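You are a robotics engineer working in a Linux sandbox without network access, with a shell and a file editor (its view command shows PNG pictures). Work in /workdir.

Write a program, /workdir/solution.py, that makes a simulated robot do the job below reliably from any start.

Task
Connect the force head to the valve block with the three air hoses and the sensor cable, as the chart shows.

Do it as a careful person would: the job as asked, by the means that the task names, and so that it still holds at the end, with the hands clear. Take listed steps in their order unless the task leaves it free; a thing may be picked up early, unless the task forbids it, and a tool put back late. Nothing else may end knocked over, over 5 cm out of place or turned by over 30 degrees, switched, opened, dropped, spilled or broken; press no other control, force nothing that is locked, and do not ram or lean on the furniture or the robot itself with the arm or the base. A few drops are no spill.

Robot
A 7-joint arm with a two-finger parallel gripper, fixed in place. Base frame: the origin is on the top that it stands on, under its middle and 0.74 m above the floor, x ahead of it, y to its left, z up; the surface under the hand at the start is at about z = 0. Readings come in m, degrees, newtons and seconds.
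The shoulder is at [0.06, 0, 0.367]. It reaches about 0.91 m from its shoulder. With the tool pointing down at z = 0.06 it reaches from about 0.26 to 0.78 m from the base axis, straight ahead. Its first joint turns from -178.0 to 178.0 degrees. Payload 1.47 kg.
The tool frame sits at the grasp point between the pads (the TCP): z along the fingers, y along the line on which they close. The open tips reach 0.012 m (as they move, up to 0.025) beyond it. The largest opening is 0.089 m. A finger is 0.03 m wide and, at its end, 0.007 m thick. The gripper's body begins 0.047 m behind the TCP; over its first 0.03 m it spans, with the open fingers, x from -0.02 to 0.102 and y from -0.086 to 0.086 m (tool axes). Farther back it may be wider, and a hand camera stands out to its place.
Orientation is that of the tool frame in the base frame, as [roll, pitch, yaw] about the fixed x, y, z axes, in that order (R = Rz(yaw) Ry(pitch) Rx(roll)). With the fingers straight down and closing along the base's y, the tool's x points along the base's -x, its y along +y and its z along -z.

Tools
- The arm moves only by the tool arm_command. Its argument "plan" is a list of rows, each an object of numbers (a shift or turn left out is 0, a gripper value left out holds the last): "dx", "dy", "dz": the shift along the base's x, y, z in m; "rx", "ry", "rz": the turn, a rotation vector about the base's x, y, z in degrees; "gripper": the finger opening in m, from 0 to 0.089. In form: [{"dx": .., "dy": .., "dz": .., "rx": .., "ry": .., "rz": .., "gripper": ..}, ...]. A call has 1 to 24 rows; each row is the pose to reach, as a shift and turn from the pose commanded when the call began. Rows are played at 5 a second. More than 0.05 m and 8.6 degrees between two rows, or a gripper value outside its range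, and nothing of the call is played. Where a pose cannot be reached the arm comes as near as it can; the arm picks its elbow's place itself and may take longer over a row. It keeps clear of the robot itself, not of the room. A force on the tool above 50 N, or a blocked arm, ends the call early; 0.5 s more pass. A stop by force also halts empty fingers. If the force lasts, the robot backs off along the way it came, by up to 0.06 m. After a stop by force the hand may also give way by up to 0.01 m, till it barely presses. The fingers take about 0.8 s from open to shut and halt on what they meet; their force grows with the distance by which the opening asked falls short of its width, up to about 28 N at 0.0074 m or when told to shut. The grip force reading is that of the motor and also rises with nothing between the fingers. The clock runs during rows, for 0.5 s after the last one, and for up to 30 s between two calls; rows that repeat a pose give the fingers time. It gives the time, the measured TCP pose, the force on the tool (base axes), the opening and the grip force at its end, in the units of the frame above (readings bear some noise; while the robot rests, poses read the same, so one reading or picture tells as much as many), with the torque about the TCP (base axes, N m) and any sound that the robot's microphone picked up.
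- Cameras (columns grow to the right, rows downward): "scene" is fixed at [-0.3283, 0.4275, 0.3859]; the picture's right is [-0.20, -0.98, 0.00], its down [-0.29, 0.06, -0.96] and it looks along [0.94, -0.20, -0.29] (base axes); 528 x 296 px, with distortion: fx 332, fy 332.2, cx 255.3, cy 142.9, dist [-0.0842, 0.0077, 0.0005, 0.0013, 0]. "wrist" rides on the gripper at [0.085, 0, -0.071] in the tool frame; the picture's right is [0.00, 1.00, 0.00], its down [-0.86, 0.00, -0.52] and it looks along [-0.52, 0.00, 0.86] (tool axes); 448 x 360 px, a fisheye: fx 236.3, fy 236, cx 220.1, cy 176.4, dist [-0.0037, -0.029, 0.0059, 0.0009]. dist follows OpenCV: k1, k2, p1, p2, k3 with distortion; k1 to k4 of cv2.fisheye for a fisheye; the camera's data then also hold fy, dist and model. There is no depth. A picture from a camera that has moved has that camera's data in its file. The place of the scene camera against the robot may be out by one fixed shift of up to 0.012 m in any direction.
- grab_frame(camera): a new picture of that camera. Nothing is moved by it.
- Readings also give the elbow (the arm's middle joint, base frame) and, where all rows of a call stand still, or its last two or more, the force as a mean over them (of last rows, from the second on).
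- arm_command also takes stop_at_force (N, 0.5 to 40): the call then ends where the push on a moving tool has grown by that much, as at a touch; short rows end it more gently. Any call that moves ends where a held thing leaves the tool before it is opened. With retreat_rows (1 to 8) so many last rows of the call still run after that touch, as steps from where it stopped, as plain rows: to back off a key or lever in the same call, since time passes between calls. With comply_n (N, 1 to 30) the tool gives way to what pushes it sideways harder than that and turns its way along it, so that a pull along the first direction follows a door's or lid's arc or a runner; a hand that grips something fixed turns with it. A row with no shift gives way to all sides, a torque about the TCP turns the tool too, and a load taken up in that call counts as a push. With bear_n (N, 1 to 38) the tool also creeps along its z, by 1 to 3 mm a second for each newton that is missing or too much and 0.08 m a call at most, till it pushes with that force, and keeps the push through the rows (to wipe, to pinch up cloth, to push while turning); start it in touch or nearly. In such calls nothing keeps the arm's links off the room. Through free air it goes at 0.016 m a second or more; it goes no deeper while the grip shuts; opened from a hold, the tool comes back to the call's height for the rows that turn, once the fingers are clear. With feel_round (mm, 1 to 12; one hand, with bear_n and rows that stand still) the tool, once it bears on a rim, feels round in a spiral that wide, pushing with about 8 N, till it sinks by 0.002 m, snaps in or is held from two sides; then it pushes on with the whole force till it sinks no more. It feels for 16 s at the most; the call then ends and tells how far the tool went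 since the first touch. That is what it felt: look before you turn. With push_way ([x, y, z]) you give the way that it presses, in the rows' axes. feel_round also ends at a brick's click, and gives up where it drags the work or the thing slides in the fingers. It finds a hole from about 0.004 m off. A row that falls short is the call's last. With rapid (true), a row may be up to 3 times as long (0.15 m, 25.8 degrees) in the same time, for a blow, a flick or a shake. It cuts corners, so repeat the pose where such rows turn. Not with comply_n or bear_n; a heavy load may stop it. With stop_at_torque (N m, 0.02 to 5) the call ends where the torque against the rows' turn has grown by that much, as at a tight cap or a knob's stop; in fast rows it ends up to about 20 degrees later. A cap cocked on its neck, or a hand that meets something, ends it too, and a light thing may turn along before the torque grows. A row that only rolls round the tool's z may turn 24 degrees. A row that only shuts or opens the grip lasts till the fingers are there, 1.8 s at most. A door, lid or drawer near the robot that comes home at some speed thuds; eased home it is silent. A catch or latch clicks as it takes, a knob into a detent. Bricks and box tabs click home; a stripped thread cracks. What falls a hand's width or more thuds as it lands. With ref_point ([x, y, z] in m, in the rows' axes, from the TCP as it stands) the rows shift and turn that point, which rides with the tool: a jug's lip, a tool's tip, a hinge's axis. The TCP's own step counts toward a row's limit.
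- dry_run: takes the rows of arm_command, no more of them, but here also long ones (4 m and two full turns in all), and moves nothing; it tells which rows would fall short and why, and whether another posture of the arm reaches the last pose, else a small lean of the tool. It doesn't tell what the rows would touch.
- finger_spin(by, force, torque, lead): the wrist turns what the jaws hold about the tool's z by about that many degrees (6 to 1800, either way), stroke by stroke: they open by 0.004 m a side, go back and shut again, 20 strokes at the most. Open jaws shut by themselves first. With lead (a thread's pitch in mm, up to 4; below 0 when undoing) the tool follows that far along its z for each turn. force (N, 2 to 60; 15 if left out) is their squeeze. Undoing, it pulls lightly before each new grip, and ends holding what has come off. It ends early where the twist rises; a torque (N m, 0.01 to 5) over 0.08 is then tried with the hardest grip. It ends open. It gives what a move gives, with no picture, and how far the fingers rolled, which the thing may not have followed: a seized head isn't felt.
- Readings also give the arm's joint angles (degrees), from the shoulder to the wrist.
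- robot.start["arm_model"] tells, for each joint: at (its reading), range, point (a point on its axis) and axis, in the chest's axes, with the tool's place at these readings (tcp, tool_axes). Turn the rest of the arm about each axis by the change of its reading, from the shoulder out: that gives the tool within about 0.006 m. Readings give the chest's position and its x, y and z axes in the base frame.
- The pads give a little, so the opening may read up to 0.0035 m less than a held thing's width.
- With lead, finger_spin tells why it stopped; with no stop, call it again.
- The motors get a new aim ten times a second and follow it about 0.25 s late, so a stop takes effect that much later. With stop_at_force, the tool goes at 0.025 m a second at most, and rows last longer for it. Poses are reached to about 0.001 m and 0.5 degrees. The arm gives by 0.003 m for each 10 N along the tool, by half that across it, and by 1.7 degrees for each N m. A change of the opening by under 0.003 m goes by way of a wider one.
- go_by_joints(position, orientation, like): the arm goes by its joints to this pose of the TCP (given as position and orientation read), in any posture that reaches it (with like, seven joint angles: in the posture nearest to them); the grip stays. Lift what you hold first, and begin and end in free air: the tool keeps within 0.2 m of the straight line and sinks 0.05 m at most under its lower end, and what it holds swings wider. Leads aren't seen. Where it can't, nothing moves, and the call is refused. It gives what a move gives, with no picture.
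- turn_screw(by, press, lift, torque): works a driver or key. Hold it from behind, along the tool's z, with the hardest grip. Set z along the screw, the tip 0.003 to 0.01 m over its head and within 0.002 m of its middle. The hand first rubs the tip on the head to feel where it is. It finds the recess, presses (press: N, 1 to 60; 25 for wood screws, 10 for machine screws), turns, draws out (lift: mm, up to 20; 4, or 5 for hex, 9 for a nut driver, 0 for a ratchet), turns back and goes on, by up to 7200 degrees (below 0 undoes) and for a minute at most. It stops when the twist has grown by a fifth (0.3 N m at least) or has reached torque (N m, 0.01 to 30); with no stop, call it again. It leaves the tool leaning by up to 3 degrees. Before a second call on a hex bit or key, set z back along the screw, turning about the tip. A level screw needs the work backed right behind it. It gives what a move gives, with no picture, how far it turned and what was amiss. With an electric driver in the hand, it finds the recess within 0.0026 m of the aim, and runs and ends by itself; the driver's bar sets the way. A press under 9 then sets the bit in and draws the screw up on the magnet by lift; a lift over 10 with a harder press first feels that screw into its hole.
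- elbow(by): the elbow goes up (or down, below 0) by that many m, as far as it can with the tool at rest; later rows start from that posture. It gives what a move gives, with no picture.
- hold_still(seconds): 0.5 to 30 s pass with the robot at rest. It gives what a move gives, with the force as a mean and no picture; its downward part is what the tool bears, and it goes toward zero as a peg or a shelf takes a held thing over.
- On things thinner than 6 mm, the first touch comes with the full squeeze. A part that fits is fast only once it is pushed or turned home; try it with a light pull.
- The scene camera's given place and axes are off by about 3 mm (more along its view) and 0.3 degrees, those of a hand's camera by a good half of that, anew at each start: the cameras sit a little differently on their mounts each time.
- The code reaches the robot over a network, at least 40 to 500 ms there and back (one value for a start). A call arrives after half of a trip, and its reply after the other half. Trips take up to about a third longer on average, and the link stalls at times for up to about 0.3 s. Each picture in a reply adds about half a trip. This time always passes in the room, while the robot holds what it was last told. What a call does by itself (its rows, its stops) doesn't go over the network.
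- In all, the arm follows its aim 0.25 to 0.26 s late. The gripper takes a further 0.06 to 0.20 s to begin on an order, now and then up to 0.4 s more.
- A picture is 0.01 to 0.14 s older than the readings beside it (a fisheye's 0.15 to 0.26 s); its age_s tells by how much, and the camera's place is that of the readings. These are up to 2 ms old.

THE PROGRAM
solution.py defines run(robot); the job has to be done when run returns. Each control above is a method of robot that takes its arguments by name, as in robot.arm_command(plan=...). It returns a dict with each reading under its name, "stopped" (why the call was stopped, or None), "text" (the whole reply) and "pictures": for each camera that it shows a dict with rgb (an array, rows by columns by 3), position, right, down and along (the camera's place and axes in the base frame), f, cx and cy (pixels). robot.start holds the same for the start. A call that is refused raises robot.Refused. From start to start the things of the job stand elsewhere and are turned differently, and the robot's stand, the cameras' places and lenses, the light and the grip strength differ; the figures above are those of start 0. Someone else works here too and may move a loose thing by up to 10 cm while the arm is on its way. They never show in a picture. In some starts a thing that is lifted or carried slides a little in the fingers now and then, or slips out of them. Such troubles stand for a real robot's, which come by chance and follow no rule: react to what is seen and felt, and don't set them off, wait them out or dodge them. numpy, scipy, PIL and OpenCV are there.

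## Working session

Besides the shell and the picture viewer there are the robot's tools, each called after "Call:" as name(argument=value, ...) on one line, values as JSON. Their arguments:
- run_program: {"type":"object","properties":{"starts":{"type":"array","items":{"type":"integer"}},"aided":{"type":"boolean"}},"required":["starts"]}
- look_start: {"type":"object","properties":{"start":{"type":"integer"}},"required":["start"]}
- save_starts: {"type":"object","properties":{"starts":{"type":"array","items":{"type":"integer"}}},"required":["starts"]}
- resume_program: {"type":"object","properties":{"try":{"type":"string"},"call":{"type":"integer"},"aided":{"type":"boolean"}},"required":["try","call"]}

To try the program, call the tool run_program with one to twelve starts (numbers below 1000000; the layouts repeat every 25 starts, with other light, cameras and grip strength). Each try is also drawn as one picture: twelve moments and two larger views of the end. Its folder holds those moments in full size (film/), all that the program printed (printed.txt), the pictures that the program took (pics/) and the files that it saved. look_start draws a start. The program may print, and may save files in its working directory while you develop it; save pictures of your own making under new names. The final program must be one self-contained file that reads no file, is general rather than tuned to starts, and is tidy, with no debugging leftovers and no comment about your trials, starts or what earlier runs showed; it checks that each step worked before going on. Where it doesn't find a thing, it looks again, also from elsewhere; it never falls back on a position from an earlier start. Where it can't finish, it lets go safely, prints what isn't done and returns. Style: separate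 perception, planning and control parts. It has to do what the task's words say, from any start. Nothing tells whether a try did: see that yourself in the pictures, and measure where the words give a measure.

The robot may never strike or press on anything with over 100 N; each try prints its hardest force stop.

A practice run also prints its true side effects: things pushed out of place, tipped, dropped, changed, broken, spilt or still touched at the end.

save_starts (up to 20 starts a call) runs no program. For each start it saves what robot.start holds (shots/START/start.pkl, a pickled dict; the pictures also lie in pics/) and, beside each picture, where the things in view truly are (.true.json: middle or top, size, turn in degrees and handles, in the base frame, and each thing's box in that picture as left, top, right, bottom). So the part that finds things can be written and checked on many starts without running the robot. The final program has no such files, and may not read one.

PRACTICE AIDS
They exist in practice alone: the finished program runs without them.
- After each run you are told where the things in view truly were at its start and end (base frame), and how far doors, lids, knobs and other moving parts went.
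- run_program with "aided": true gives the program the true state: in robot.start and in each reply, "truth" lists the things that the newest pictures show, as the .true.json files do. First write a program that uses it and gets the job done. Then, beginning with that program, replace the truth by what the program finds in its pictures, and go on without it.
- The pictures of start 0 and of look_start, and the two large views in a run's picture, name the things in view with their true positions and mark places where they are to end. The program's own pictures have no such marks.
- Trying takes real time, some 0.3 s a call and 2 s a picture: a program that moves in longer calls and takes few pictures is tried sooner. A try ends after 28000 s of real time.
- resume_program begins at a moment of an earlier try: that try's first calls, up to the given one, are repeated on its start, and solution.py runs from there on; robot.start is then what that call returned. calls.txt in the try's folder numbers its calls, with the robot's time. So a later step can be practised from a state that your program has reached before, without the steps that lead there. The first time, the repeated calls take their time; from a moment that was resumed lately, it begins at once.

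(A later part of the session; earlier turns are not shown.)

```bash
cd /workdir && cp solution.py tmp/final_v14.py && ls -la src && sed -n 1,420p solution.py
```

```text
total 124
drwxr-xr-x  2 agent agent  4096 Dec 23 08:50 .
drwxr-xr-x 24 agent agent  4096 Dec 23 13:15 ..
-rw-r--r--  1 agent agent  1429 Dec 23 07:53 00_head.py
-rw-r--r--  1 agent agent  9966 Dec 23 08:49 10_geometry.py
-rw-r--r--  1 agent agent  4498 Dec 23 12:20 20_view.py
-rw-r--r--  1 agent agent  5214 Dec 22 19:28 21_sockets.py
-rw-r--r--  1 agent agent  5387 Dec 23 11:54 22_chart.py
-rw-r--r--  1 agent agent 18562 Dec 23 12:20 23_leads.py
-rw-r--r--  1 agent agent 25658 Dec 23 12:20 30_planning.py
-rw-r--r--  1 agent agent  6431 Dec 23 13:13 40_arm.py
-rw-r--r--  1 agent agent 17743 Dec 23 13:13 50_job.py
"""Hook a force head up to a valve block with three air hoses and a sensor cable.

The program has four parts: geometry, perception (pictures to places), planning
(places to poses) and control (poses to robot calls).  Lengths are in metres and
angles in degrees.  A "lead" is a hose or the cable, with a plug at each end.
"""
import functools
import itertools
from dataclasses import dataclass, field, replace

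import cv2
import numpy as np
from scipy import ndimage, optimize
from scipy.spatial.transform import Rotation

COLOURS = ("yellow", "red", "blue", "black")
UP = np.array([0.0, 0.0, 1.0])

# Sizes of the equipment.
SOCKET_PITCH = 0.042
SOCKET_HEIGHT = 0.055
RING_RADII = (0.0062, 0.0105)
BLOCK_HALF_LENGTH = 0.094
BLOCK_DEPTH = 0.095
BLOCK_HEIGHT = 0.11
TABLE_EDGE, TABLE_END = 0.305, 0.6  # in front of the blocks, and along them from their middle
HOSE_RADIUS = 0.003
HOSE_LENGTH = 0.47
NOSE_RADIUS, PLUG_RADIUS, BOOT_RADIUS = 0.0035, 0.0075, 0.0046
PLUG_AREA = 0.00065
# Where each part of a plug ends, measured back from the tip of its nose.
NOSE_END, COLLAR_END, BODY_END, BOOT_END = 0.013, 0.019, 0.042, 0.053
BODY_MIDDLE = (COLLAR_END + BODY_END) / 2

# Sizes of the robot.
SHOULDER = np.array([0.06, 0.0, 0.367])
WRIST_REACH, HAND_LENGTH = 0.715, 0.205
CAMERA_IN_TOOL = np.array([0.085, 0.0, -0.071])
CAMERA_LEAN = 31.1
FINGER_REACH = 0.025
FINGER_HALF_WIDTH = 0.015
FINGER_THICKNESS = 0.007
WIDE_OPEN = 0.089


# ============================================================================
# Geometry
# ============================================================================

def direction(heading):
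    """The level unit vector with this heading, or one for each of an array of headings."""
    angle = np.radians(heading)
    return np.stack([np.cos(angle), np.sin(angle), np.zeros_like(angle)], axis=-1)


def heading_of(vector):
    return float(np.degrees(np.arctan2(vector[1], vector[0])))


def wrap(angle, about=0.0):
    """The same angle, within half a turn of `about`."""
    return (angle - about + 180.0) % 360.0 - 180.0 + about


def level(point, z=0.0):
    return np.asarray(point) * [1.0, 1.0, 0.0] + z * UP


def turned(vectors, angles):
    """Level vectors, turned about the vertical."""
    return vectors[..., :1] * direction(angles) + vectors[..., 1:2] * direction(angles + 90)


def plane_grid(corner, across, down, columns, rows):
    """A rows x columns array of points, one step `across` per column and `down` per row."""
    i, j = np.meshgrid(np.arange(columns), np.arange(rows))
    return corner + i[..., None] * np.asarray(across) + j[..., None] * np.asarray(down)


def filled(corners, count):
    """`count` points on each line between two corners of a solid."""
    first, second = np.triu_indices(len(corners), 1)
    return np.linspace(corners[first], corners[second], count).reshape(-1, 3)


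@dataclass
class Pose:
    """A pose of the tool.

    The hand's camera looks toward `heading`.  `tilt` leans the fingers from straight
    down toward the heading and `roll` leans them toward the left of it.  Headings are
    not wrapped, so they also tell which way round the wrist turns.
    """
    position: np.ndarray
    heading: float
    tilt: float = 0.0
    roll: float = 0.0

    @property
    def axes(self):
        turn = Rotation.from_euler("ZXY", [self.heading, self.roll, -self.tilt], degrees=True)
        return turn.as_matrix() @ np.diag([-1.0, 1.0, -1.0])

    @property
    def fingertips(self):
        return self.position + FINGER_REACH * self.axes[:, 2]

    def at(self, position):
        return Pose(np.asarray(position, float), self.heading, self.tilt, self.roll)

    def shifted(self, shift):
        return self.at(self.position + shift)

    def raised_to(self, z):
        return self.at(level(self.position, z))

    def toward(self, other, share):
        def mix(a, b):
            return a + (b - a) * share
        return Pose(mix(self.position, other.position), mix(self.heading, other.heading),
                    mix(self.tilt, other.tilt), mix(self.roll, other.roll))


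@dataclass
class Plug:
    """A plug whose nose points toward `heading`, and upward by `pitch`."""
    colour: str
    tip: np.ndarray
    heading: float
    pitch: float = 0.0
    score: float = 0.0

    @property
    def axis(self):
        pitch = np.radians(self.pitch)
        return np.cos(pitch) * direction(self.heading) + np.sin(pitch) * UP

    def point(self, behind_tip):
        return self.tip - behind_tip * self.axis

    @property
    def middle(self):
        return self.point(BODY_MIDDLE)

    def resting(self):
        """The same plug, raised or lowered till it touches the table."""
        lowest = min(self.point(station)[2] - radius * np.cos(np.radians(self.pitch)) for station, radius in
                     ((0.0, NOSE_RADIUS), (NOSE_END, PLUG_RADIUS), (BODY_END, PLUG_RADIUS)))
        return replace(self, tip=self.tip - lowest * UP)

    def covers(self, points, margin):
        """Which points of the table lie under the plug, or within `margin` of it."""
        behind = (self.tip - points) @ direction(self.heading)
        radius = np.where(behind < NOSE_END, NOSE_RADIUS, PLUG_RADIUS)
        return ((np.abs((points - self.tip) @ direction(self.heading + 90)) < radius + margin)
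                & (np.abs(behind - BOOT_END / 2) < BOOT_END / 2 + margin))


def hand_parts(opening):
    """The hand as convex clouds of points in the tool's frame: four finger parts, body, camera."""
    def slab(*levels):
        return np.array([(x, y, z) for xs, ys, z in levels for x in xs for y in ys])
    parts = []
    for side in (-1, 1):
        def across(thickness):
            return side * opening / 2, side * (opening / 2 + thickness)
        narrow, wide = (-FINGER_HALF_WIDTH, FINGER_HALF_WIDTH), (-0.024, 0.024)
        parts += [slab((narrow, across(FINGER_THICKNESS), FINGER_REACH), (narrow, across(0.016), 0.0),
                       (narrow, across(0.016), -0.015)),
                  slab((narrow, across(0.016), -0.015), (narrow, across(0.041), -0.028),
                       (wide, across(0.053), -0.04), (wide, across(0.053), -0.065))]
    body, camera = ((-0.03, 0.03), (-0.066, 0.066)), ((0.0, 0.102), (-0.02, 0.02))
    return parts + [slab((*body, -0.06), (*body, -0.14)), slab((*camera, -0.047), (*camera, -0.1))]


@functools.lru_cache
def hand_points(opening):
    return np.unique(np.vstack([filled(part, 5) for part in hand_parts(opening)]).round(5), axis=0)


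@dataclass
class Box:
    """An upright box: a footprint turned by `heading`, from height `low` to `high`.

    The hand keeps `berth` away from it.
    """
    centre: np.ndarray
    heading: float
    half_size: tuple
    low: float
    high: float
    berth: float = 0.005

    def reaching_down(self):
        return replace(self, low=0.0)

    def corners(self):
        along, across = direction(self.heading), direction(self.heading + 90)
        return np.array([level(self.centre, z) + a * self.half_size[0] * along
                         + b * self.half_size[1] * across
                         for z in (self.low, self.high)
                         for a, b in ((-1, -1), (1, -1), (1, 1), (-1, 1))])

    def distance(self, points):
        """Distance of each point from the box; negative inside."""
        offset = points - self.centre
        beyond = np.stack([np.abs(offset @ direction(self.heading)) - self.half_size[0],
                           np.abs(offset @ direction(self.heading + 90)) - self.half_size[1],
                           np.maximum(self.low - points[..., 2], points[..., 2] - self.high)], -1)
        return np.linalg.norm(np.maximum(beyond, 0), axis=-1) + np.minimum(beyond.max(-1), 0)


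ROBOT_PLATE = Box(np.array([-0.01, 0.04, 0.0]), 0.0, (0.146, 0.176), 0.068, 0.10, 0.025)
ROBOT_FOOT = Box(np.array([0.0, 0.04, 0.0]), 0.0, (0.11, 0.11), 0.0, 0.07)


@dataclass
class Block:
    """A block with a row of four sockets; `inward` is the heading of a plug going in."""
    centre: np.ndarray
    inward: float

    @property
    def outward(self):
        return -direction(self.inward)

    @property
    def right(self):
        """To the right, for someone who faces the sockets."""
        return direction(self.inward - 90)

    def socket(self, index):
        return self.centre + (index - 1.5) * SOCKET_PITCH * self.right

    def boxes(self):
        """The body, and the fittings on top of it, which stand back from the face."""
        middle = level(self.centre) - self.outward * BLOCK_DEPTH / 2
        return [Box(middle, self.inward, (BLOCK_DEPTH / 2, BLOCK_HALF_LENGTH), 0.0, BLOCK_HEIGHT),
                Box(middle - self.outward * 0.008, self.inward,
                    (BLOCK_DEPTH / 2 - 0.008, BLOCK_HALF_LENGTH), 0.0, BLOCK_HEIGHT + 0.032)]


@dataclass(eq=False)
class Port:
    """A socket and the lead it is to take; `side` is -1 on the near block and 1 on the far one."""
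    colour: str
    side: int
    mouth: np.ndarray
    inward: float

    def point(self, in_front):
        return self.mouth - in_front * direction(self.inward)

    @property
    def hose_start(self):
        """Where the hose leaves a plug that is home."""
        return self.point(BOOT_END - NOSE_END)

    def boxes(self):
        """The body and the boot of a plug that is home."""
        return [Box(self.point((start + end) / 2 - NOSE_END), self.inward, ((end - start) / 2, radius),
                    self.mouth[2] - radius, self.mouth[2] + radius, berth)
                for start, end, radius, berth in ((NOSE_END, BODY_END, PLUG_RADIUS + 0.0015, 0.002),
                                                  (BODY_END, BOOT_END, BOOT_RADIUS + 0.0015, 0.002))]

    def __str__(self):
        return f"the {self.colour} lead's plug on the {'near' if self.side < 0 else 'far'} block"


class Bench:
    """The two blocks, their filled ports, and axes that run along them (u) and out from their faces (n)."""

    def __init__(self, blocks, filled=()):
        self.blocks, self.filled = blocks, set(filled)
        self.origin = level(np.mean([block.centre for block in blocks], axis=0))
        self.inward = float(np.mean([block.inward for block in blocks]))
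        self.along = direction(self.inward + 90)
        self.outward = -direction(self.inward)

    @property
    def obstacles(self):
        return [box for thing in (*self.blocks, *self.filled) for box in thing.boxes()] + [ROBOT_PLATE, ROBOT_FOOT]

    def anchor(self, port):
        """The other port of this port's lead, if that one is filled."""
        return next((other for other in self.filled if other.colour == port.colour), None)

    def hose_height(self, colour, places):
        """How high a lead would be at these places, as it sinks from its sockets to the table."""
        heights = [np.interp(np.linalg.norm(level(places - port.mouth), axis=-1), (0.07, 0.22), (port.mouth[2], 0))
                   for port in self.filled if port.colour == colour]
        lowest = SOCKET_HEIGHT / 2 if len(heights) == 2 else PLUG_RADIUS
        return np.max([np.full(places.shape[:-1], lowest), *heights], axis=0)

    def point(self, u, n, z=0.0):
        return self.origin + u * self.along + n * self.outward + z * UP

    def u(self, points):
        return (points - self.origin) @ self.along

    def n(self, points):
        return (points - self.origin) @ self.outward


# ============================================================================
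# Perception
# ============================================================================

class View:
    """A picture of the hand's fisheye camera, white-balanced, with its place in space.

    `mount` is the error of the camera's mount: a shift and a rotation vector in the
    camera's own axes.  `fingers` are the hand's parts that stand in the picture.
    """

    def __init__(self, picture, mount, fingers):
        self.fingers = fingers
        self.given_origin = np.array(picture["position"], float)
        axes = np.column_stack([picture["right"], picture["down"], picture["along"]])
        self.given_axes = Rotation.from_matrix(axes).as_matrix()
        self.focal = np.array([picture["f"], picture["fy"]])
        self.middle = np.array([picture["cx"], picture["cy"]])
        self.distortion = np.array(picture["dist"][:4], float)
        self.rgb = self._balanced(np.asarray(picture["rgb"], np.float32))
        self.remount(mount)

    def remount(self, mount):
        self.origin = self.given_origin + self.given_axes @ mount[:3]
        self.axes = self.given_axes @ Rotation.from_rotvec(mount[3:6]).as_matrix()

    @staticmethod
    def _balanced(rgb):
        """Scale the colours so that the grey table reads about (1, 1, 1)."""
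        rows, columns = rgb.shape[:2]
        pixels = rgb[:rows * 3 // 5:3, columns // 5:columns * 4 // 5:3].reshape(-1, 3) + 1
        grey = pixels[pixels.min(1) > 0.7 * pixels.max(1)]
        if len(grey) < 100:
            grey = pixels
        brightness = grey.sum(1)
        return rgb / np.median(grey[brightness >= np.median(brightness)], axis=0)

    def _stretch(self, angle):
        return np.polyval(np.r_[self.distortion[::-1], 1.0], angle ** 2)

    def project(self, points):
        local = (np.asarray(points) - self.origin) @ self.axes
        radius = np.hypot(local[..., 0], local[..., 1]) + 1e-12
        angle = np.minimum(np.arctan2(radius, local[..., 2]), 1.5)
        scale = angle * self._stretch(angle) / radius
        return local[..., :2] * scale[..., None] * self.focal + self.middle

    def rays(self, pixels):
        flat = (np.asarray(pixels, float) - self.middle) / self.focal
        radius = np.linalg.norm(flat, axis=-1, keepdims=True) + 1e-12
        angle = radius
        for _ in range(8):
            angle = radius / self._stretch(angle)
        return np.concatenate([flat / radius * np.sin(angle), np.cos(angle)], -1) @ self.axes.T

    def sample(self, image, points, outside=0.0):
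        """Values of an image of this view at a two-dimensional array of points."""
        where = self.project(points).astype(np.float32)
        return cv2.remap(image, where, None, cv2.INTER_LINEAR, borderValue=(outside,) * 3)

    def shows(self, points):
        """Which points lie inside the lens's circle and clear of the hand's body."""
        pixels = self.project(points)
        rows, columns = self.rgb.shape[:2]
        return ((pixels.min(-1) >= 1) & (pixels[..., 0] <= columns - 2)
                & (pixels[..., 1] <= rows * 0.86)
                & (np.linalg.norm((pixels - self.middle) / self.focal, axis=-1) < 0.98))

    def clear_of(self, solids):
        """The mask of the usable pixels that none of these convex clouds of points covers."""
        rows, columns = self.rgb.shape[:2]
        pixels = plane_grid(np.zeros(2), (1, 0), (0, 1), columns, rows)
        mask = self.shows(self.origin + self.rays(pixels)).astype(np.uint8)
        for solid in solids:
            points = filled(solid, 7)
            points = points[(points - self.origin) @ self.axes[:, 2] > 0]
            if len(points):
                cv2.fillConvexPoly(mask, cv2.convexHull(self.project(points).round().astype(np.int32)), 0)
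        return mask > 0


def peak_of(scores):
    """The highest score of a map and its (column, row), to a fraction of a cell.

    A peak on the map's edge is no peak: its place is None.
    """
    row, column = np.unravel_index(np.argmax(scores), scores.shape)
    if not (0 < row < scores.shape[0] - 1 and 0 < column < scores.shape[1] - 1):
        return scores[row, column], None

    def offset(before, top, after):
        return 0.5 * (before - after) / min(before - 2 * top + after, -1e-9)
    return scores[row, column], np.array([column + offset(*scores[row, column - 1:column + 2]),
                                          row + offset(*scores[row - 1:row + 2, column])])


# ---- Sockets ---------------------------------------------------------------

def goldness(rgb):
    """How strongly pixels are brass or yellow, whatever their brightness."""
    return (rgb[..., :2].min(-1) - rgb[..., 2]) / (rgb.mean(-1) + 0.15)


def find_blocks(view):
    """The two blocks, roughly, from their rows of four golden rings; None if not seen."""
    cell, size = 0.002, 480
    corner = level(view.origin, SOCKET_HEIGHT) - cell * size / 2 * np.array([1, 1, 0])
    corner += 0.25 * level(view.axes[:, 2])
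    grid = plane_grid(corner, (cell, 0, 0), (0, cell, 0), size, size)
    gold = view.sample(goldness(view.rgb), grid) * view.shows(grid)
    spots = cv2.GaussianBlur(gold, (0, 0), 2.5) - cv2.GaussianBlur(gold, (0, 0), 6.0)

    def spots_at(shift):
        move = np.float32([[1, 0, -shift[0] / cell], [0, 1, -shift[1] / cell]])
        return cv2.warpAffine(spots, move, (size, size))
```

```bash
cd /workdir && cat src/40_arm.py src/50_job.py
```

```text
# ============================================================================
# Control
# ============================================================================

# What the opening reads on a plug and on a hose, and forces in newtons.
PLUG_WIDTHS, HOSE_WIDTHS = (0.012, 0.0172), (0.0012, 0.0075)
FEEL_FORCE, PUSH_FORCE, PULL_FORCE = 12, 29, 7


class Trouble(Exception):
    """A step did not work; the hand has to let go and look again."""


class Arm:
    """Moves the tool between poses and keeps track of the pose last commanded.

    `latched` is set by the snap of a plug going home and cleared by the pop of one coming out.
    """

    ROW_SHIFT, ROW_TURN, MOST_ROWS = 0.035, 8.0, 24

    def __init__(self, robot):
        self.robot = robot
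        self.reading = robot.start
        self.mount = np.zeros(6)
        self.latched = False
        bearing = heading_of(self.reading["position"] - SHOULDER)
        self.pose = Pose(np.zeros(3), bearing - self.reading["joint angles"][6] - 180)
        self.pose = self.measured

    @property
    def measured(self):
        axes = Rotation.from_euler("xyz", self.reading["orientation"], degrees=True).as_matrix()
        turn = Rotation.from_matrix(axes @ np.diag([-1.0, 1.0, -1.0]))
        heading, roll, pitch = turn.as_euler("ZXY", degrees=True)
        return Pose(np.array(self.reading["position"], float), wrap(heading, self.pose.heading), -pitch, roll)

    @property
    def force(self):
        return np.array(self.reading.get("mean force", self.reading["wrist_force"]), float)

    @property
    def width(self):
        return self.reading["width"]

    def _row(self, pose, opening):
        turn = Rotation.from_matrix(pose.axes @ self.pose.axes.T).as_rotvec(degrees=True)
        row = dict(zip(("dx", "dy", "dz", "rx", "ry", "rz"),
                       map(float, np.r_[pose.position - self.pose.position, turn])))
        if opening is not None:
            row["gripper"] = float(opening)
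        return row

    def _steps(self, goals, row_shift):
        steps, last = [], self.pose
        for goal in goals:
            turn = np.linalg.norm([goal.heading - last.heading, goal.tilt - last.tilt,
                                   goal.roll - last.roll])
            count = int(np.ceil(max(np.linalg.norm(goal.position - last.position) / row_shift,
                                    turn / self.ROW_TURN, 1)))
            steps += [last.toward(goal, k / count) for k in range(1, count + 1)]
            last = goal
        return steps

    def _play(self, steps, opening=None, **options):
        """One call.  Returns whether it ran to its end."""
        corners = np.array([pose.position for pose in (self.pose, *steps)])
        self.reading = self.robot.arm_command(
            plan=[self._row(step, opening) for step in steps], **options)
        text, heard = self.reading["text"], str(self.reading.get("heard"))
        if "snap" in heard or "pop" in heard:
            self.latched = heard.rfind("snap") > heard.rfind("pop")
        stopped = self.reading["stopped"] or ("stop_at_force" in options and "out of reach" in text)
        self.pose = self.measured if stopped or "commanded pose is now the measured" in text else steps[-1]
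        if "commanded pose now lies on the row's line" in text:
            path = np.linspace(corners[:-1], corners[1:], 30).reshape(-1, 3)
            self.pose = self.pose.at(path[np.argmin(np.linalg.norm(path - self.pose.position, axis=1))])
        return not stopped

    def _follow(self, steps, opening=None, **options):
        """As many calls as the steps need, none of which turns by half a turn.  Whether all ran."""
        while steps:
            count = self.MOST_ROWS
            while abs(steps[:count][-1].heading - self.pose.heading) > 170:
                count -= 1
            if not self._play(steps[:count], opening, **options):
                return False
            steps = steps[count:]
        return True

    def move(self, *goals, opening=None, rest=0, row_shift=ROW_SHIFT):
        """Go through free air by way of the goals, then stand still for `rest` rows."""
        if not self._follow(self._steps(goals, row_shift) + [goals[-1]] * rest, opening):
            raise Trouble("a move was stopped: " + str(self.reading["stopped"]))
        reached = self.measured
        miss = np.linalg.norm(reached.position - self.pose.position)
        if miss > 0.012 or (rest > 1 and (miss > 0.0035 or np.abs(reached.axes - self.pose.axes).max() > 0.02)):
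            self.pose = reached
        if miss > 0.012:
            raise Trouble("the arm fell short of a pose")

    def creep(self, *goals, force, row_shift=0.005):
        """Go slowly by way of the goals till the push grows by `force`; True if that ended it."""
        return not self._follow(self._steps(goals, row_shift), stop_at_force=force)

    def grip(self, opening):
        self._play([self.pose] * 3, opening)
        return self.width

    def unfold(self, pose):
        """Go to a pose with the elbow up and the wrist's range around it: by the joints, or else by rows."""
        bearing = heading_of(pose.position - SHOULDER)
        posture = [bearing, -10, 0, 115, 0, 70, bearing - pose.heading - 180]
        orientation = Rotation.from_matrix(pose.axes).as_euler("xyz", degrees=True)
        try:
            self.reading = self.robot.go_by_joints(position=pose.position.tolist(),
                                                   orientation=orientation.tolist(), like=posture)
        except self.robot.Refused:
            self.move(self.pose.raised_to(pose.position[2]), pose)
            self.reading = self.robot.elbow(by=0.3)
        self.pose = pose
        if self.reading["stopped"]:
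            self.pose = self.measured

    def centre_elbow(self):
        """Undo the elbow's drift to one side, which would shorten the reach toward the base."""
        if abs(self.reading["joint angles"][2]) > 10:
            self.unfold(self.pose)

    def look(self, *route, opening=None):
        """Go by way of the route, come to rest, and take a picture with the hand's camera."""
        if route:
            self.move(*route, opening=opening, rest=3)
        tool = self.measured
        fingers = [tool.position + part @ tool.axes.T for part in hand_parts(self.width)[:4]]
        return View(self.robot.grab_frame(camera="wrist")["pictures"]["wrist"], self.mount, fingers)


class Job:
    """Surveys the bench, then connects one plug after another."""

    ATTEMPTS, ROUNDS = 8, 3

    def __init__(self, robot):
        self.robot = robot
        self.arm = Arm(robot)
        self.bench = None
        self.ports = []
        self.loose = set()
        self.taken_from = None

    # ---- Survey ------------------------------------------------------------

    def survey(self):
        arm = self.arm
        arm.move(arm.pose.raised_to(PARK.position[2]), PARK, opening=WIDE_OPEN)
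        arm.unfold(PARK)
        self.bench = self._measure_blocks()
        self.ports = ports_of(self.bench, self._read_wiring())

    def _measure_blocks(self):
        for pose in SEARCH_POSES:
            views = [self.arm.look(pose)]
            blocks = find_blocks(views[0])
            if blocks:
                views += [self.arm.look(pose) for pose in calibration_poses(Bench(blocks))]
                blocks, mount, rings = calibrate(views, blocks)
                if min(rings) >= 8:
                    self.arm.mount = mount
                    return Bench([Block(level(block.centre, SOCKET_HEIGHT), block.inward) for block in blocks])
        raise Trouble("the two blocks were not found")

    def _read_wiring(self):
        for attempt in range(3):
            labels = [read_labels(self.arm.look(label_pose(block, attempt)), block)
                      for block in self.bench.blocks]
            route = chart_route(self.bench, attempt)
            chart = read_chart(self.arm.look(*route))
            self.arm.move(route[0])
            wiring = match_wiring(chart, labels) if chart and all(labels) else None
            if wiring:
                return wiring
        raise Trouble("the chart could not be read")

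    # ---- One block ---------------------------------------------------------

    def fill_block(self, side):
        """Look at the table, do one step, and so on till this block's ports are filled."""
        records = {port: Record() for port in self.ports if port.side == side}
        fruitless, laid_ready = 0, None
        while ports := [port for port, record in records.items()
                        if port not in self.bench.filled and record.attempts < self.ATTEMPTS]:
            step = next_step(self._find_ends(ports, fruitless), records, laid_ready)
            if not step:
                if (fruitless := fruitless + 1) == 3:
                    return
                continue
            LOG('plan', step.port.colour, step.port.side, 'aside' * step.aside, step.grasp, step.rest)
            worked = self._try(step.port, self._relay if step.rest else self._connect, step)
            if step.port in self.loose:
                self.inspect([step.port])
            laid_ready = step.port if worked and step.rest and not step.aside else None
            if worked and step.rest:
                records[step.port].laid.append(step.plug_place)
            elif step.port not in self.bench.filled:
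                records[step.port].failed.append(step.grasp)

    def _find_ends(self, ports, attempt):
        """Sightings of these ports' loose ends, from as many views as it takes."""
        sightings = {}
        for count, pose in enumerate(table_poses(self.bench, ports[0].side, attempt)):
            unsure = [port for port in ports if port not in sightings or (count < 2 and not sightings[port].end.plug)]
            if unsure:
                table = TableMap(self._look_from(pose), self.bench)
                for port in unsure:
                    sighting = sight(port, table)
                    if sighting and (sighting.end.plug or port not in sightings):
                        sightings[port] = sighting
        return list(sightings.values())

    def _look_from(self, pose):
        arm = self.arm
        view = arm.look(arm.pose.raised_to(max(arm.pose.position[2], TRAVEL_HEIGHT)), pose, opening=WIDE_OPEN)
        if pose.position[2] > TRAVEL_HEIGHT:
            arm.centre_elbow()
        return view

    def _try(self, port, action, *arguments):
        """Do something for a port and let go afterward.  Returns whether it worked."""
        try:
            action(*arguments)
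            return True
        except (Trouble, self.robot.Refused) as trouble:
            print(f"Trouble with {port}: {trouble}.")
            return False
        finally:
            self.let_go()

    # ---- Taking a lead -----------------------------------------------------

    def _aim_at(self, grasp, port):
        """Look from above a grip till the hand stands right over it.  Returns the grip as seen."""
        for _ in range(3):
            table = TableMap(self.arm.look(grasp.pose.raised_to(0.15), opening=grasp.opening), self.bench)
            before, grasp = grasp, seen_again(grasp, table, port)
            LOG('seen', grasp, grasp and Crowding(table, port.colour).cost(grasp), self.arm.reading['joint angles'])
            if not grasp:
                raise Trouble("it cannot be taken where it was seen")
            if np.linalg.norm(grasp.place - before.place) < 0.006 and abs(grasp.facing - before.facing) < 12:
                break
        return grasp

    def _come_down(self, grasp):
        """Set the open fingers on the table, astride the lead."""
        arm, landing = self.arm, grasp.landing
        arm.move(landing.raised_to(CARRY_HEIGHT), landing.shifted(0.025 * UP))
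        if not arm.creep(landing.shifted(0.005 * UP), force=5):
            arm.creep(landing if grasp.shallow else landing.shifted(-0.004 * UP), force=3, row_shift=0.0015)
        height = arm.measured.position[2]
        LOG('down', (height - landing.position[2]) * 1000, landing.tilt, arm.force)
        if height > landing.position[2] + (0.004 if grasp.on_plug and not grasp.shallow else 0.0025):
            raise Trouble("the fingers came down on something")
        if not grasp.run_in:
            arm.move(landing.raised_to(height + 0.0007), rest=1)
            return
        for lift in (0.0007 if grasp.shallow else 0.0016, 0.003):
            arm.move(arm.pose.raised_to(height + lift), rest=1)
            if not arm.creep(grasp.pose.raised_to(height + lift), force=8):
                return
        raise Trouble("the fingers caught on something")

    def _close(self, least, most):
        width = self.arm.grip(0.0)
        LOG('grip', self.arm.measured.position, width)
        if not least < width < most:
            raise Trouble("the fingers did not close on it alone")

    def _take_plug(self, grasp, colour):
        """Close the fingers on the right part of the plug between them.  Returns it as held.

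        A plug that has been pushed along may be wedged against another, which the fingers then part from it.
        """
        arm, ahead = self.arm, direction(grasp.facing)
        for _ in range(3):
            view, tool = arm.look(arm.pose), arm.measured
            expected = plug_under(colour, tool.fingertips, grasp.facing)
            plug = plug_between_fingers(view, expected, on_table=True)
            LOG('astride', (plug.tip - expected.tip) @ ahead * 1000, plug.pitch, plug.score)
            if plug.score < 0.05:
                plug = expected
            slide = (plug.middle - expected.middle) @ ahead
            if slide < -0.01 and can_take(self.bench, arm.pose, PARTING_OPENING, -0.004):
                arm.grip(PARTING_OPENING)
                arm.grip(grasp.opening)
            if abs(slide) > 0.002 and can_take(self.bench, arm.pose.shifted(slide * ahead), grasp.opening, -0.005):
                arm.creep(arm.pose.shifted(slide * ahead), force=8)
            if abs(slide) < 0.007:
                self._close(*PLUG_WIDTHS)
                held = Plug(colour, np.zeros(3), tool.heading, plug.pitch)
                return replace(held, tip=expected.middle + slide * ahead + BODY_MIDDLE * held.axis).resting()
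        raise Trouble("the plug did not come to lie between the fingers")

    def _take(self, step):
        """Take hold of a lead by a step's grip.  Returns the plug as held, if that is what is gripped."""
        grasp = self._aim_at(step.grasp, step.port)
        self._come_down(grasp)
        plug = self._take_plug(grasp, step.port.colour) if grasp.on_plug else self._close(*HOSE_WIDTHS)
        self.taken_from = self.arm.pose
        return plug

    def _relay(self, step):
        """Take a lead, carry it to its resting place and lay it out, plug first."""
        arm = self.arm
        self._take(step)
        for high in (True, False):
            caught = arm.creep(*relay_route(self.bench, arm.pose, step, high), force=8, row_shift=0.02)
            LOG('carried', high, caught, arm.pose, arm.force, arm.width, is_buried(step.grasp, step.sighting))
            if arm.width < HOSE_WIDTHS[0]:
                raise Trouble("the lead slipped out")
            if not caught:
                return self._set_down(step.rest.pose)
        raise Trouble("the lead caught on something")

    # ---- Plugging in -------------------------------------------------------

    def _connect(self, step):
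        """Take a plug, carry it to its port, see and feel how it then sits in the fingers; put it in."""
        arm, port = self.arm, step.port
        plug, tool = self._take(step), arm.measured
        ready = pose_at_port(port, tool, plug, 0.022).shifted(0.05 * UP)
        arm.move(*carry_route(self.bench, arm.pose, ready), row_shift=0.025)
        view = arm.look(ready)
        expected, tool = carried(plug, tool, arm.measured), arm.measured
        plug = plug_between_fingers(view, expected, on_table=False)
        LOG('held', (plug.tip - expected.tip) * 1000, plug.pitch, plug.heading - expected.heading, plug.score, arm.width, arm.reading['joint angles'])
        if arm.width < PLUG_WIDTHS[0] or plug.score < 0.05:
            raise Trouble("the plug has slipped in the fingers")
        plug = plug_as_felt(plug, expected, view, self._shortfall(plug, tool, port))
        LOG('out', ((plug.tip - tool.fingertips) @ plug.axis - FINGER_HALF_WIDTH) * 1000)
        if not fit_to_insert(plug, tool):
            raise Trouble("the plug sits badly in the fingers")
        if not self._insert(plug, tool, port):
            self.loose.add(port)
        self.bench.filled.add(port)
        self.taken_from = None

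    def _shortfall(self, plug, tool, port):
        """Touch the block above the socket with the held plug.  Returns how much later than expected it touched."""
        arm, inward = self.arm, direction(port.inward)
        start = pose_at_port(port, tool, plug, 0.008).shifted(0.017 * UP)
        if arm.creep(start, force=10) or not arm.creep(start.shifted(0.0235 * inward), force=4, row_shift=0.001):
            raise Trouble("the plug has slipped in the fingers")
        touch = carried(plug, tool, arm.measured).tip
        LOG('short', (touch - port.mouth) @ inward * 1000, arm.force @ inward, arm.width)
        arm.move(arm.pose.shifted(-0.007 * inward))
        return (touch - port.mouth) @ inward

    def _insert(self, plug, tool, port):
        """Feel for the socket with the plug, held as by `tool`, and push it in.  Returns whether it latched."""
        arm, inward = self.arm, direction(port.inward)

        def depth():
            return (carried(plug, tool, arm.measured).tip - port.mouth) @ inward
        for offset in search_offsets(port):
            start = pose_at_port(port, tool, plug, 0.007).shifted(offset)
            if arm.creep(start, start, force=15):
                break
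            arm.latched = False
            self._push(inward, FEEL_FORCE)
            if 0.0012 < depth() < 0.0045:
                # The nose has stuck in the socket's mouth, which has drawn it toward the middle.
                arm.move(arm.measured)
                self._push(inward, FEEL_FORCE)
            LOG('felt', depth() * 1000, (carried(plug, tool, arm.measured).tip - port.mouth) * 1000)
            if depth() > 0.0045:
                self._push(inward, PUSH_FORCE)
                LOG('pushed', depth(), arm.latched, (carried(plug, tool, arm.measured).tip - port.mouth) * 1000, arm.pose.tilt)
            if arm.latched and self._bears_a_pull(inward):
                return True
            if depth() > 0.007:
                if self._is_in_socket(port):
                    return False
                break
        raise Trouble("the plug did not go into its socket")

    def _push(self, way, force):
        """Push till the force is reached, and ease off."""
        if not self.arm.creep(self.arm.pose.shifted(0.055 * way), force=force, row_shift=0.0023):
            self.arm.move(self.arm.measured)

    def _bears_a_pull(self, inward):
        """Try a plug with a light pull, unless the hand pulls on it already."""
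        arm = self.arm
        return (arm.force @ inward > 2.0
                or arm.creep(arm.pose.shifted(-0.018 * inward), force=PULL_FORCE, row_shift=0.001)) and arm.latched

    def _is_in_socket(self, port):
        """Whether the socket keeps the held plug from going sideways, as its rim would not."""
        arm = self.arm
        return arm.creep(arm.pose.shifted(0.006 * direction(port.inward + 90)), force=5, row_shift=0.0008)

    def _reseat(self, port, proud, station):
        """Take hold of a plug that is in its socket but not home, and push it on."""
        arm, pose = self.arm, pose_round_plug(port, proud, station)
        arm.move(pose.raised_to(TRAVEL_HEIGHT), pose.raised_to(CARRY_HEIGHT), opening=PLUG_OPENING, rest=2)
        if arm.creep(pose, force=6):
            raise Trouble("the fingers came down on something")
        if arm.grip(0.0) < HOSE_WIDTHS[0]:
            raise Trouble("the fingers closed on nothing")
        arm.latched = False
        self._push(direction(port.inward), PUSH_FORCE)
        LOG('note', 'reseat', proud, station, arm.width, arm.latched)
        if arm.latched:
            self.loose.discard(port)

    # ---- Letting go --------------------------------------------------------

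    def _set_down(self, pose):
        self.arm.creep(pose.shifted(0.004 * UP), force=4)
        self.taken_from = None

    def let_go(self):
        """Put back what the hand still holds, open it and lift it clear."""
        arm, origin = self.arm, self.taken_from
        if origin and arm.width > 0.001:
            clear = out_front(self.bench, arm.pose)
            if not arm.creep(clear, *carry_route(self.bench, clear, origin), origin.raised_to(CARRY_HEIGHT),
                             force=10, row_shift=0.02):
                self._set_down(origin)
        self.taken_from = None
        if arm.pose.position[2] < 0.14:
            arm.grip(min(max(arm.width, PLUG_OPENING), WIDE_OPEN))
            clear = off_the_face(self.bench, arm.pose)
            try:
                arm.move(clear, clear.raised_to(0.16), row_shift=0.02)
            except Trouble:
                arm.creep(arm.pose.raised_to(0.16).shifted(0.03 * self.bench.outward), force=15)

    # ---- The whole job -----------------------------------------------------

    def _stand_offs(self, ports):
        """How far these ports' plugs stand proud; those that no view shows there are left out."""
        found = {}
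        for side, block in zip((-1, 1), self.bench.blocks):
            for pose in inspection_poses(block):
                if unseen := [port for port in ports if port.side == side and port not in found]:
                    view = self._look_from(pose)
                    found.update({port: proud for port in unseen if (proud := stand_off(view, port)) is not None})
        return found

    def inspect(self, ports):
        """Look at these ports: push home the plugs that are loose or stand proud, and forget those that are gone.

        A plug that stays silent under all the pushes is taken to be home if it looks so.
        """
        for station in (GRIP_STATION, BOOT_STATION, BOOT_STATION, None):
            found = self._stand_offs(ports)
            self.bench.filled -= set(ports) - set(found)
            self.loose &= self.bench.filled if station else self.bench.filled - set(ports)
            self.loose |= {port for port in found if found[port] > 0.0016}
            ports = [port for port in found if port in self.loose]
            for port in ports if station else []:
                self._try(port, self._reseat, port, found[port], station)

    def undone(self):
        return [port for port in self.ports if port not in self.bench.filled or port in self.loose]

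    def connect_all(self):
        """All near ends go in first, so that no lead can be pushed off the table afterward."""
        stages = (lambda: self.fill_block(-1), lambda: self.fill_block(1),
                  lambda: self.inspect(list(self.bench.filled)))
        overview = table_poses(self.bench, 0)[1]
        for _ in range(self.ROUNDS):
            for stage in stages:
                try:
                    stage()
                except (Trouble, self.robot.Refused) as trouble:
                    print(f"Trouble on the way: {trouble}.")
                    self.let_go()
                    self.arm.unfold(overview)
            if not self.undone():
                break
        self.arm.move(self.arm.pose.raised_to(TRAVEL_HEIGHT), overview)


def run(robot):
    job = Job(robot)
    try:
        job.survey()
        job.connect_all()
    except (Trouble, robot.Refused) as trouble:
        print(f"Stopped: {trouble}.")
        if job.bench:
            job.let_go()
    if not job.ports:
        print("Not done: no lead is connected.")
    elif job.undone():
        print("Not done:", "; ".join(map(str, job.undone())))
    else:
        print("Done: all four leads are connected as the chart shows.")
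```

View /workdir/runs/058_start847/film.png

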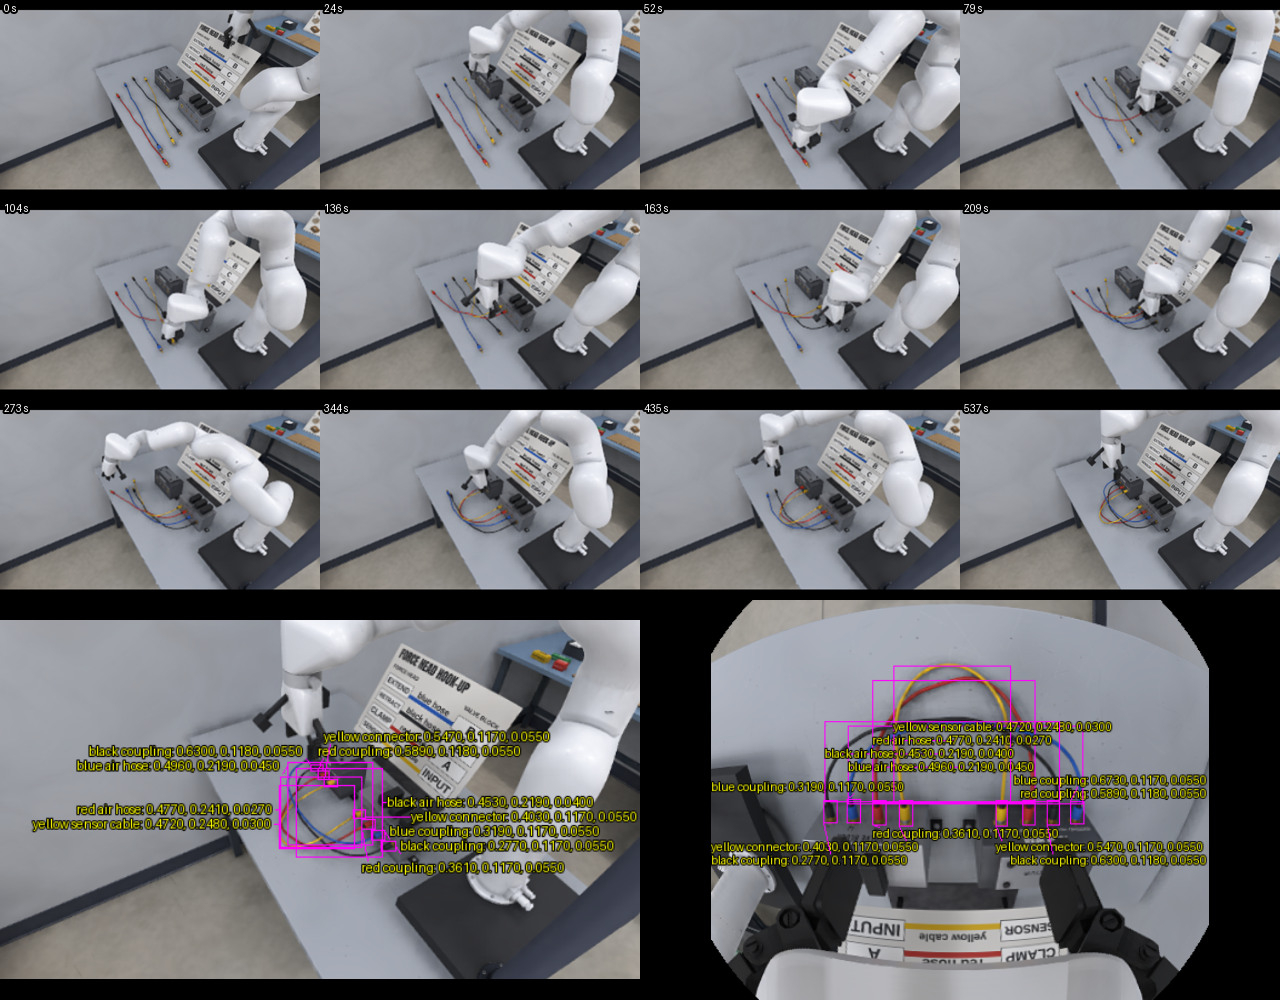

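```bash
cd /workdir && cat runs/058_start847/calls.txt | awk '{printf "%s:%s:%s  ", $1,$2,substr($4,1,4)} NR%12==0{print ""}'; echo; ls runs/058_start847/pics | wc -l; ls runs/058_start847/pics | head; cat dev/mk.sh; ls dev
```

```text
1:5.1:arm_  2:8.7:arm_  3:9.4:go_b  4:11.8:arm_  5:11.9:grab  6:15.6:arm_  7:15.7:grab  8:18.2:arm_  9:18.3:grab  10:21.3:arm_  11:21.3:grab  12:23.9:arm_  
13:24.0:grab  14:26.4:arm_  15:26.4:grab  16:29.8:arm_  17:30.0:grab  18:32.8:arm_  19:32.9:grab  20:36.9:arm_  21:37.0:grab  22:39.4:arm_  23:42.5:arm_  24:42.6:grab  
25:43.7:go_b  26:51.8:arm_  27:51.9:grab  28:54.5:arm_  29:55.8:arm_  30:57.6:arm_  31:58.5:arm_  32:59.9:arm_  33:59.9:grab  34:62.5:arm_  35:66.3:arm_  36:67.6:arm_  
37:67.7:grab  38:70.7:arm_  39:73.6:arm_  40:74.4:arm_  41:75.9:arm_  42:78.8:arm_  43:81.3:arm_  44:82.8:arm_  45:84.3:arm_  46:86.1:arm_  47:88.5:arm_  48:88.5:grab  
49:89.8:go_b  50:98.3:arm_  51:98.4:grab  52:101.2:arm_  53:102.5:arm_  54:104.3:arm_  55:105.3:arm_  56:106.6:arm_  57:106.7:grab  58:109.2:arm_  59:113.4:arm_  60:114.8:arm_  
61:114.8:grab  62:117.7:arm_  63:121.0:arm_  64:121.7:arm_  65:123.3:arm_  66:126.2:arm_  67:128.8:arm_  68:130.5:arm_  69:131.8:arm_  70:133.6:arm_  71:136.2:arm_  72:136.2:grab  
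73:137.6:go_b  74:144.3:arm_  75:144.3:grab  76:147.2:arm_  77:148.7:arm_  78:150.3:arm_  79:151.3:arm_  80:152.6:arm_  81:152.7:grab  82:155.1:arm_  83:159.1:arm_  84:160.4:arm_  
85:160.5:grab  86:163.2:arm_  87:166.0:arm_  88:166.7:arm_  89:168.3:arm_  90:171.0:arm_  91:173.1:arm_  92:174.7:arm_  93:176.8:arm_  94:178.6:arm_  95:180.9:arm_  96:181.0:grab  
97:182.0:go_b  98:188.0:arm_  99:188.0:grab  100:190.2:arm_  101:191.6:arm_  102:193.2:arm_  103:194.2:arm_  104:195.5:arm_  105:195.6:grab  106:198.1:arm_  107:202.2:arm_  108:203.5:arm_  
109:203.6:grab  110:206.5:arm_  111:209.5:arm_  112:210.2:arm_  113:211.8:arm_  114:214.6:arm_  115:216.8:arm_  116:218.4:arm_  117:219.8:arm_  118:221.5:arm_  119:225.1:arm_  120:225.1:grab  
121:231.5:arm_  122:231.6:grab  123:234.3:arm_  124:235.9:arm_  125:237.9:arm_  126:238.8:arm_  127:240.3:arm_  128:253.8:arm_  129:257.5:arm_  130:258.6:arm_  131:260.3:arm_  132:262.4:arm_  
133:265.4:arm_  134:265.4:grab  135:273.5:arm_  136:273.5:grab  137:275.9:arm_  138:277.4:arm_  139:279.2:arm_  140:280.2:arm_  141:281.5:arm_  142:281.6:grab  143:284.5:arm_  144:289.1:arm_  
145:290.4:arm_  146:290.5:grab  147:293.4:arm_  148:297.0:arm_  149:297.7:arm_  150:299.3:arm_  151:302.5:arm_  152:307.0:arm_  153:309.4:arm_  154:310.7:arm_  155:312.5:arm_  156:314.8:arm_  
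157:314.9:grab  158:321.8:arm_  159:321.8:grab  160:324.1:arm_  161:325.7:arm_  162:327.6:arm_  163:328.6:arm_  164:329.9:arm_  165:330.0:grab  166:332.8:arm_  167:336.3:arm_  168:337.7:arm_  
169:337.7:grab  170:340.6:arm_  171:344.1:arm_  172:344.9:arm_  173:346.5:arm_  174:349.7:arm_  175:353.3:arm_  176:355.1:arm_  177:356.5:arm_  178:358.2:arm_  179:360.6:arm_  180:360.6:grab  
181:366.7:arm_  182:366.8:grab  183:369.8:arm_  184:371.5:arm_  185:373.8:arm_  186:374.7:arm_  187:376.5:arm_  188:377.8:arm_  189:377.9:grab  190:380.8:arm_  191:382.1:arm_  192:383.3:arm_  
193:384.6:arm_  194:384.7:grab  195:391.8:arm_  196:392.9:arm_  197:395.1:arm_  198:398.6:arm_  199:398.7:grab  200:404.9:arm_  201:404.9:grab  202:407.9:arm_  203:409.2:arm_  204:410.6:arm_  
205:411.5:arm_  206:412.9:arm_  207:412.9:grab  208:414.7:arm_  209:416.3:arm_  210:426.9:arm_  211:428.6:arm_  212:429.9:arm_  213:432.1:arm_  214:435.4:arm_  215:435.5:grab  216:441.7:arm_  
217:441.7:grab  218:444.8:arm_  219:446.1:arm_  220:447.8:arm_  221:449.5:arm_  222:450.9:arm_  223:450.9:grab  224:452.7:arm_  225:454.3:arm_  226:457.8:arm_  227:459.2:arm_  228:459.2:grab  
229:462.2:arm_  230:465.5:arm_  231:466.2:arm_  232:467.8:arm_  233:470.9:arm_  234:475.0:arm_  235:477.2:arm_  236:478.5:arm_  237:481.0:arm_  238:484.1:arm_  239:484.4:grab  240:485.4:go_b  
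241:490.3:arm_  242:490.4:grab  243:492.6:arm_  244:494.0:arm_  245:495.9:arm_  246:496.8:arm_  247:498.2:arm_  248:498.2:grab  249:501.0:arm_  250:504.6:arm_  251:506.0:arm_  252:506.0:grab  
253:509.0:arm_  254:512.3:arm_  255:513.0:arm_  256:514.6:arm_  257:518.0:arm_  258:521.8:arm_  259:524.1:arm_  260:525.4:arm_  261:527.2:arm_  262:530.5:arm_  263:530.6:grab  264:534.2:arm_  
265:534.2:grab  266:537.0:arm_  
108
000_scene.json
000_scene.png
000_wrist.json
000_wrist.png
007_wrist.json
007_wrist.png
009_wrist.json
009_wrist.png
012_wrist.json
012_wrist.png
cd /workdir && cat src/*.py dev/log.py > solution.py && python -m pyflakes solution.py 2>/dev/null; python -c "import solution"
ba_test.py
base.py
cam.py
data.py
drift.py
exp_main.py
final.sh
held_cases.py
ins.py
log.py
mk.sh
mont.py
plans.py
reach.py
res.py
show.py
stops.py
survey_main.py
t_ast.py
t_between.py
t_black.py
t_chart.py
t_costs.py
t_crowd.py
t_ev.py
t_falseblack.py
t_h.py
t_hand.py
t_held.py
t_hind.py
t_one.py
t_ov.py
t_pitch.py
t_plan.py
t_plug.py
t_pscore.py
t_pull.py
t_relay.py
t_short.py
t_size.py
t_step.py
t_words.py
t_words2.py
t_words3.py
t_yel.py
x_hang.py
x_push.py
x_words.py
x_words_cache.py
zoom.py
```

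```bash
cd /workdir && sh dev/mk.sh && cat dev/log.py && cat dev/stops.py
```

```text
import pickle
_STATE = {'robot': None, 'n': 0, 'arm': None}
def _fmt(x):
    if isinstance(x, Grasp): return 'G(%.3f %.3f t%.0f h%.0f st%.3f f%.0f r%.0f)' % (*x.place[:2], x.pose.tilt, x.heading, x.station, x.facing, x.run_in*1000) + ('shallow' if x.shallow else '') + ('R' if x.roll else '')
    if isinstance(x, Pose): return '%.3f %.3f %.3f h%.0f' % (*x.position, x.heading)
    if isinstance(x, Plug): return 'Plug(%s h%.1f s%.2f)' % (_fmt(x.point(0.026)), x.heading, x.score)
    if isinstance(x, (float, np.floating)): return '%.4f' % x if abs(x) < 0.1 else '%.2f' % x
    if isinstance(x, (np.ndarray, list)): return '[' + ' '.join(map(_fmt, x)) + ']'
    return str(x)
def LOG(*a):
    arm = _STATE['arm']
    open('log.txt', 'a').write('t%.0f v%d ' % (arm.reading['time_s'], _STATE['n']) + ' '.join(map(_fmt, a)) + '\n')
_print = print
def print(*a):
    LOG('!!', *a); _print(*a)
_init = Arm.__init__
def _init2(self, robot):
    _init(self, robot); _STATE['arm'] = self
Arm.__init__ = _init2
_look = Arm.look
def _look2(self, *route, **k):
    v = _look(self, *route, **k); _STATE['n'] += 1
    job = _STATE.get('job'); b = job.bench if job else None
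    pickle.dump(dict(mount=self.mount, width=self.width, tool=vars(self.measured), q=self.reading['joint angles'],
                     blocks=b and [vars(x) for x in b.blocks], filled=b and [vars(p) for p in b.filled]), open('v%03d.pkl' % _STATE['n'], 'wb'))
    return v
Arm.look = _look2
_jinit = Job.__init__
def _jinit2(self, robot):
    _jinit(self, robot); _STATE['job'] = self
Job.__init__ = _jinit2
_play0 = Arm._play
def _play2(self, steps, opening=None, **o):
    r = _play0(self, steps, opening, **o)
    open('replies.txt', 'a').write('--- %s %s %s\n%s\n' % (_fmt(steps[-1]), opening, o, self.reading['text']))
    return r
Arm._play = _play2
import sys,glob,re
for d in sorted(glob.glob('/workdir/runs/'+sys.argv[1].replace('_','_start'))):
    B=open(d+'/replies.txt').read().split('--- ')
    for i,b in enumerate(B):
        if 'passed its limit' in b or 'fell short' in b or 'blocked' in b:
            L=b.split('\n'); g=lambda k:next((l for l in L if l.startswith(k)),'')
            print(d[-3:],L[0],'|',g('time'),g('position'),g('orient'),'|',[l[:170] for l in L if 'limit' in l or 'short' in l or 'blocked' in l])
```

Call:
run_program(starts=[847])

```text
start 847: the program ran to its end; ended at 543 s after 275 calls; force stops 0; side effects: none; picture: runs/059_start847/film.png
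truly, at the start (base frame, m): red air hose middle [0.448, 0.357, 0.004]; red coupling middle [0.705, 0.371, 0.007], turned 88.0 degrees; red coupling middle [0.19, 0.342, 0.007], turned 88.0 degrees; blue air hose middle [0.522, 0.311, 0.004]; blue coupling middle [0.779, 0.289, 0.007], turned 80.0 degrees; blue coupling middle [0.265, 0.329, 0.007], turned 82.0 degrees; yellow sensor cable middle [0.513, 0.199, 0.003]; yellow connector middle [0.763, 0.145, 0.007], turned 85.0 degrees; yellow connector middle [0.262, 0.254, 0.007], turned 86.0 degrees; black air hose middle [0.551, 0.205, 0.005]; black coupling middle [0.808, 0.215, 0.007], turned 74.0 degrees; black coupling middle [0.294, 0.194, 0.007], turned 81.0 degrees
truly, at the end (base frame, m): red air hose middle [0.476, 0.241, 0.026]; red coupling middle [0.589, 0.117, 0.055], turned -126.0 degrees; red coupling middle [0.361, 0.117, 0.055], turned 80.0 degrees; blue air hose middle [0.496, 0.219, 0.044]; blue coupling middle [0.673, 0.117, 0.055], turned 44.0 degrees; blue coupling middle [0.319, 0.117, 0.055], turned 121.0 degrees; yellow sensor cable middle [0.472, 0.248, 0.029]; yellow connector middle [0.547, 0.117, 0.055], turned 180.0 degrees; yellow connector middle [0.403, 0.117, 0.055], turned 118.0 degrees; black air hose middle [0.453, 0.219, 0.039]; black coupling middle [0.63, 0.118, 0.055], turned 172.0 degrees; black coupling middle [0.277, 0.117, 0.055], turned 101.0 degrees
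Trouble with the blue lead's plug on the far block: the fingers did not close on it alone.
Done: all four leads are connected as the chart shows.
```

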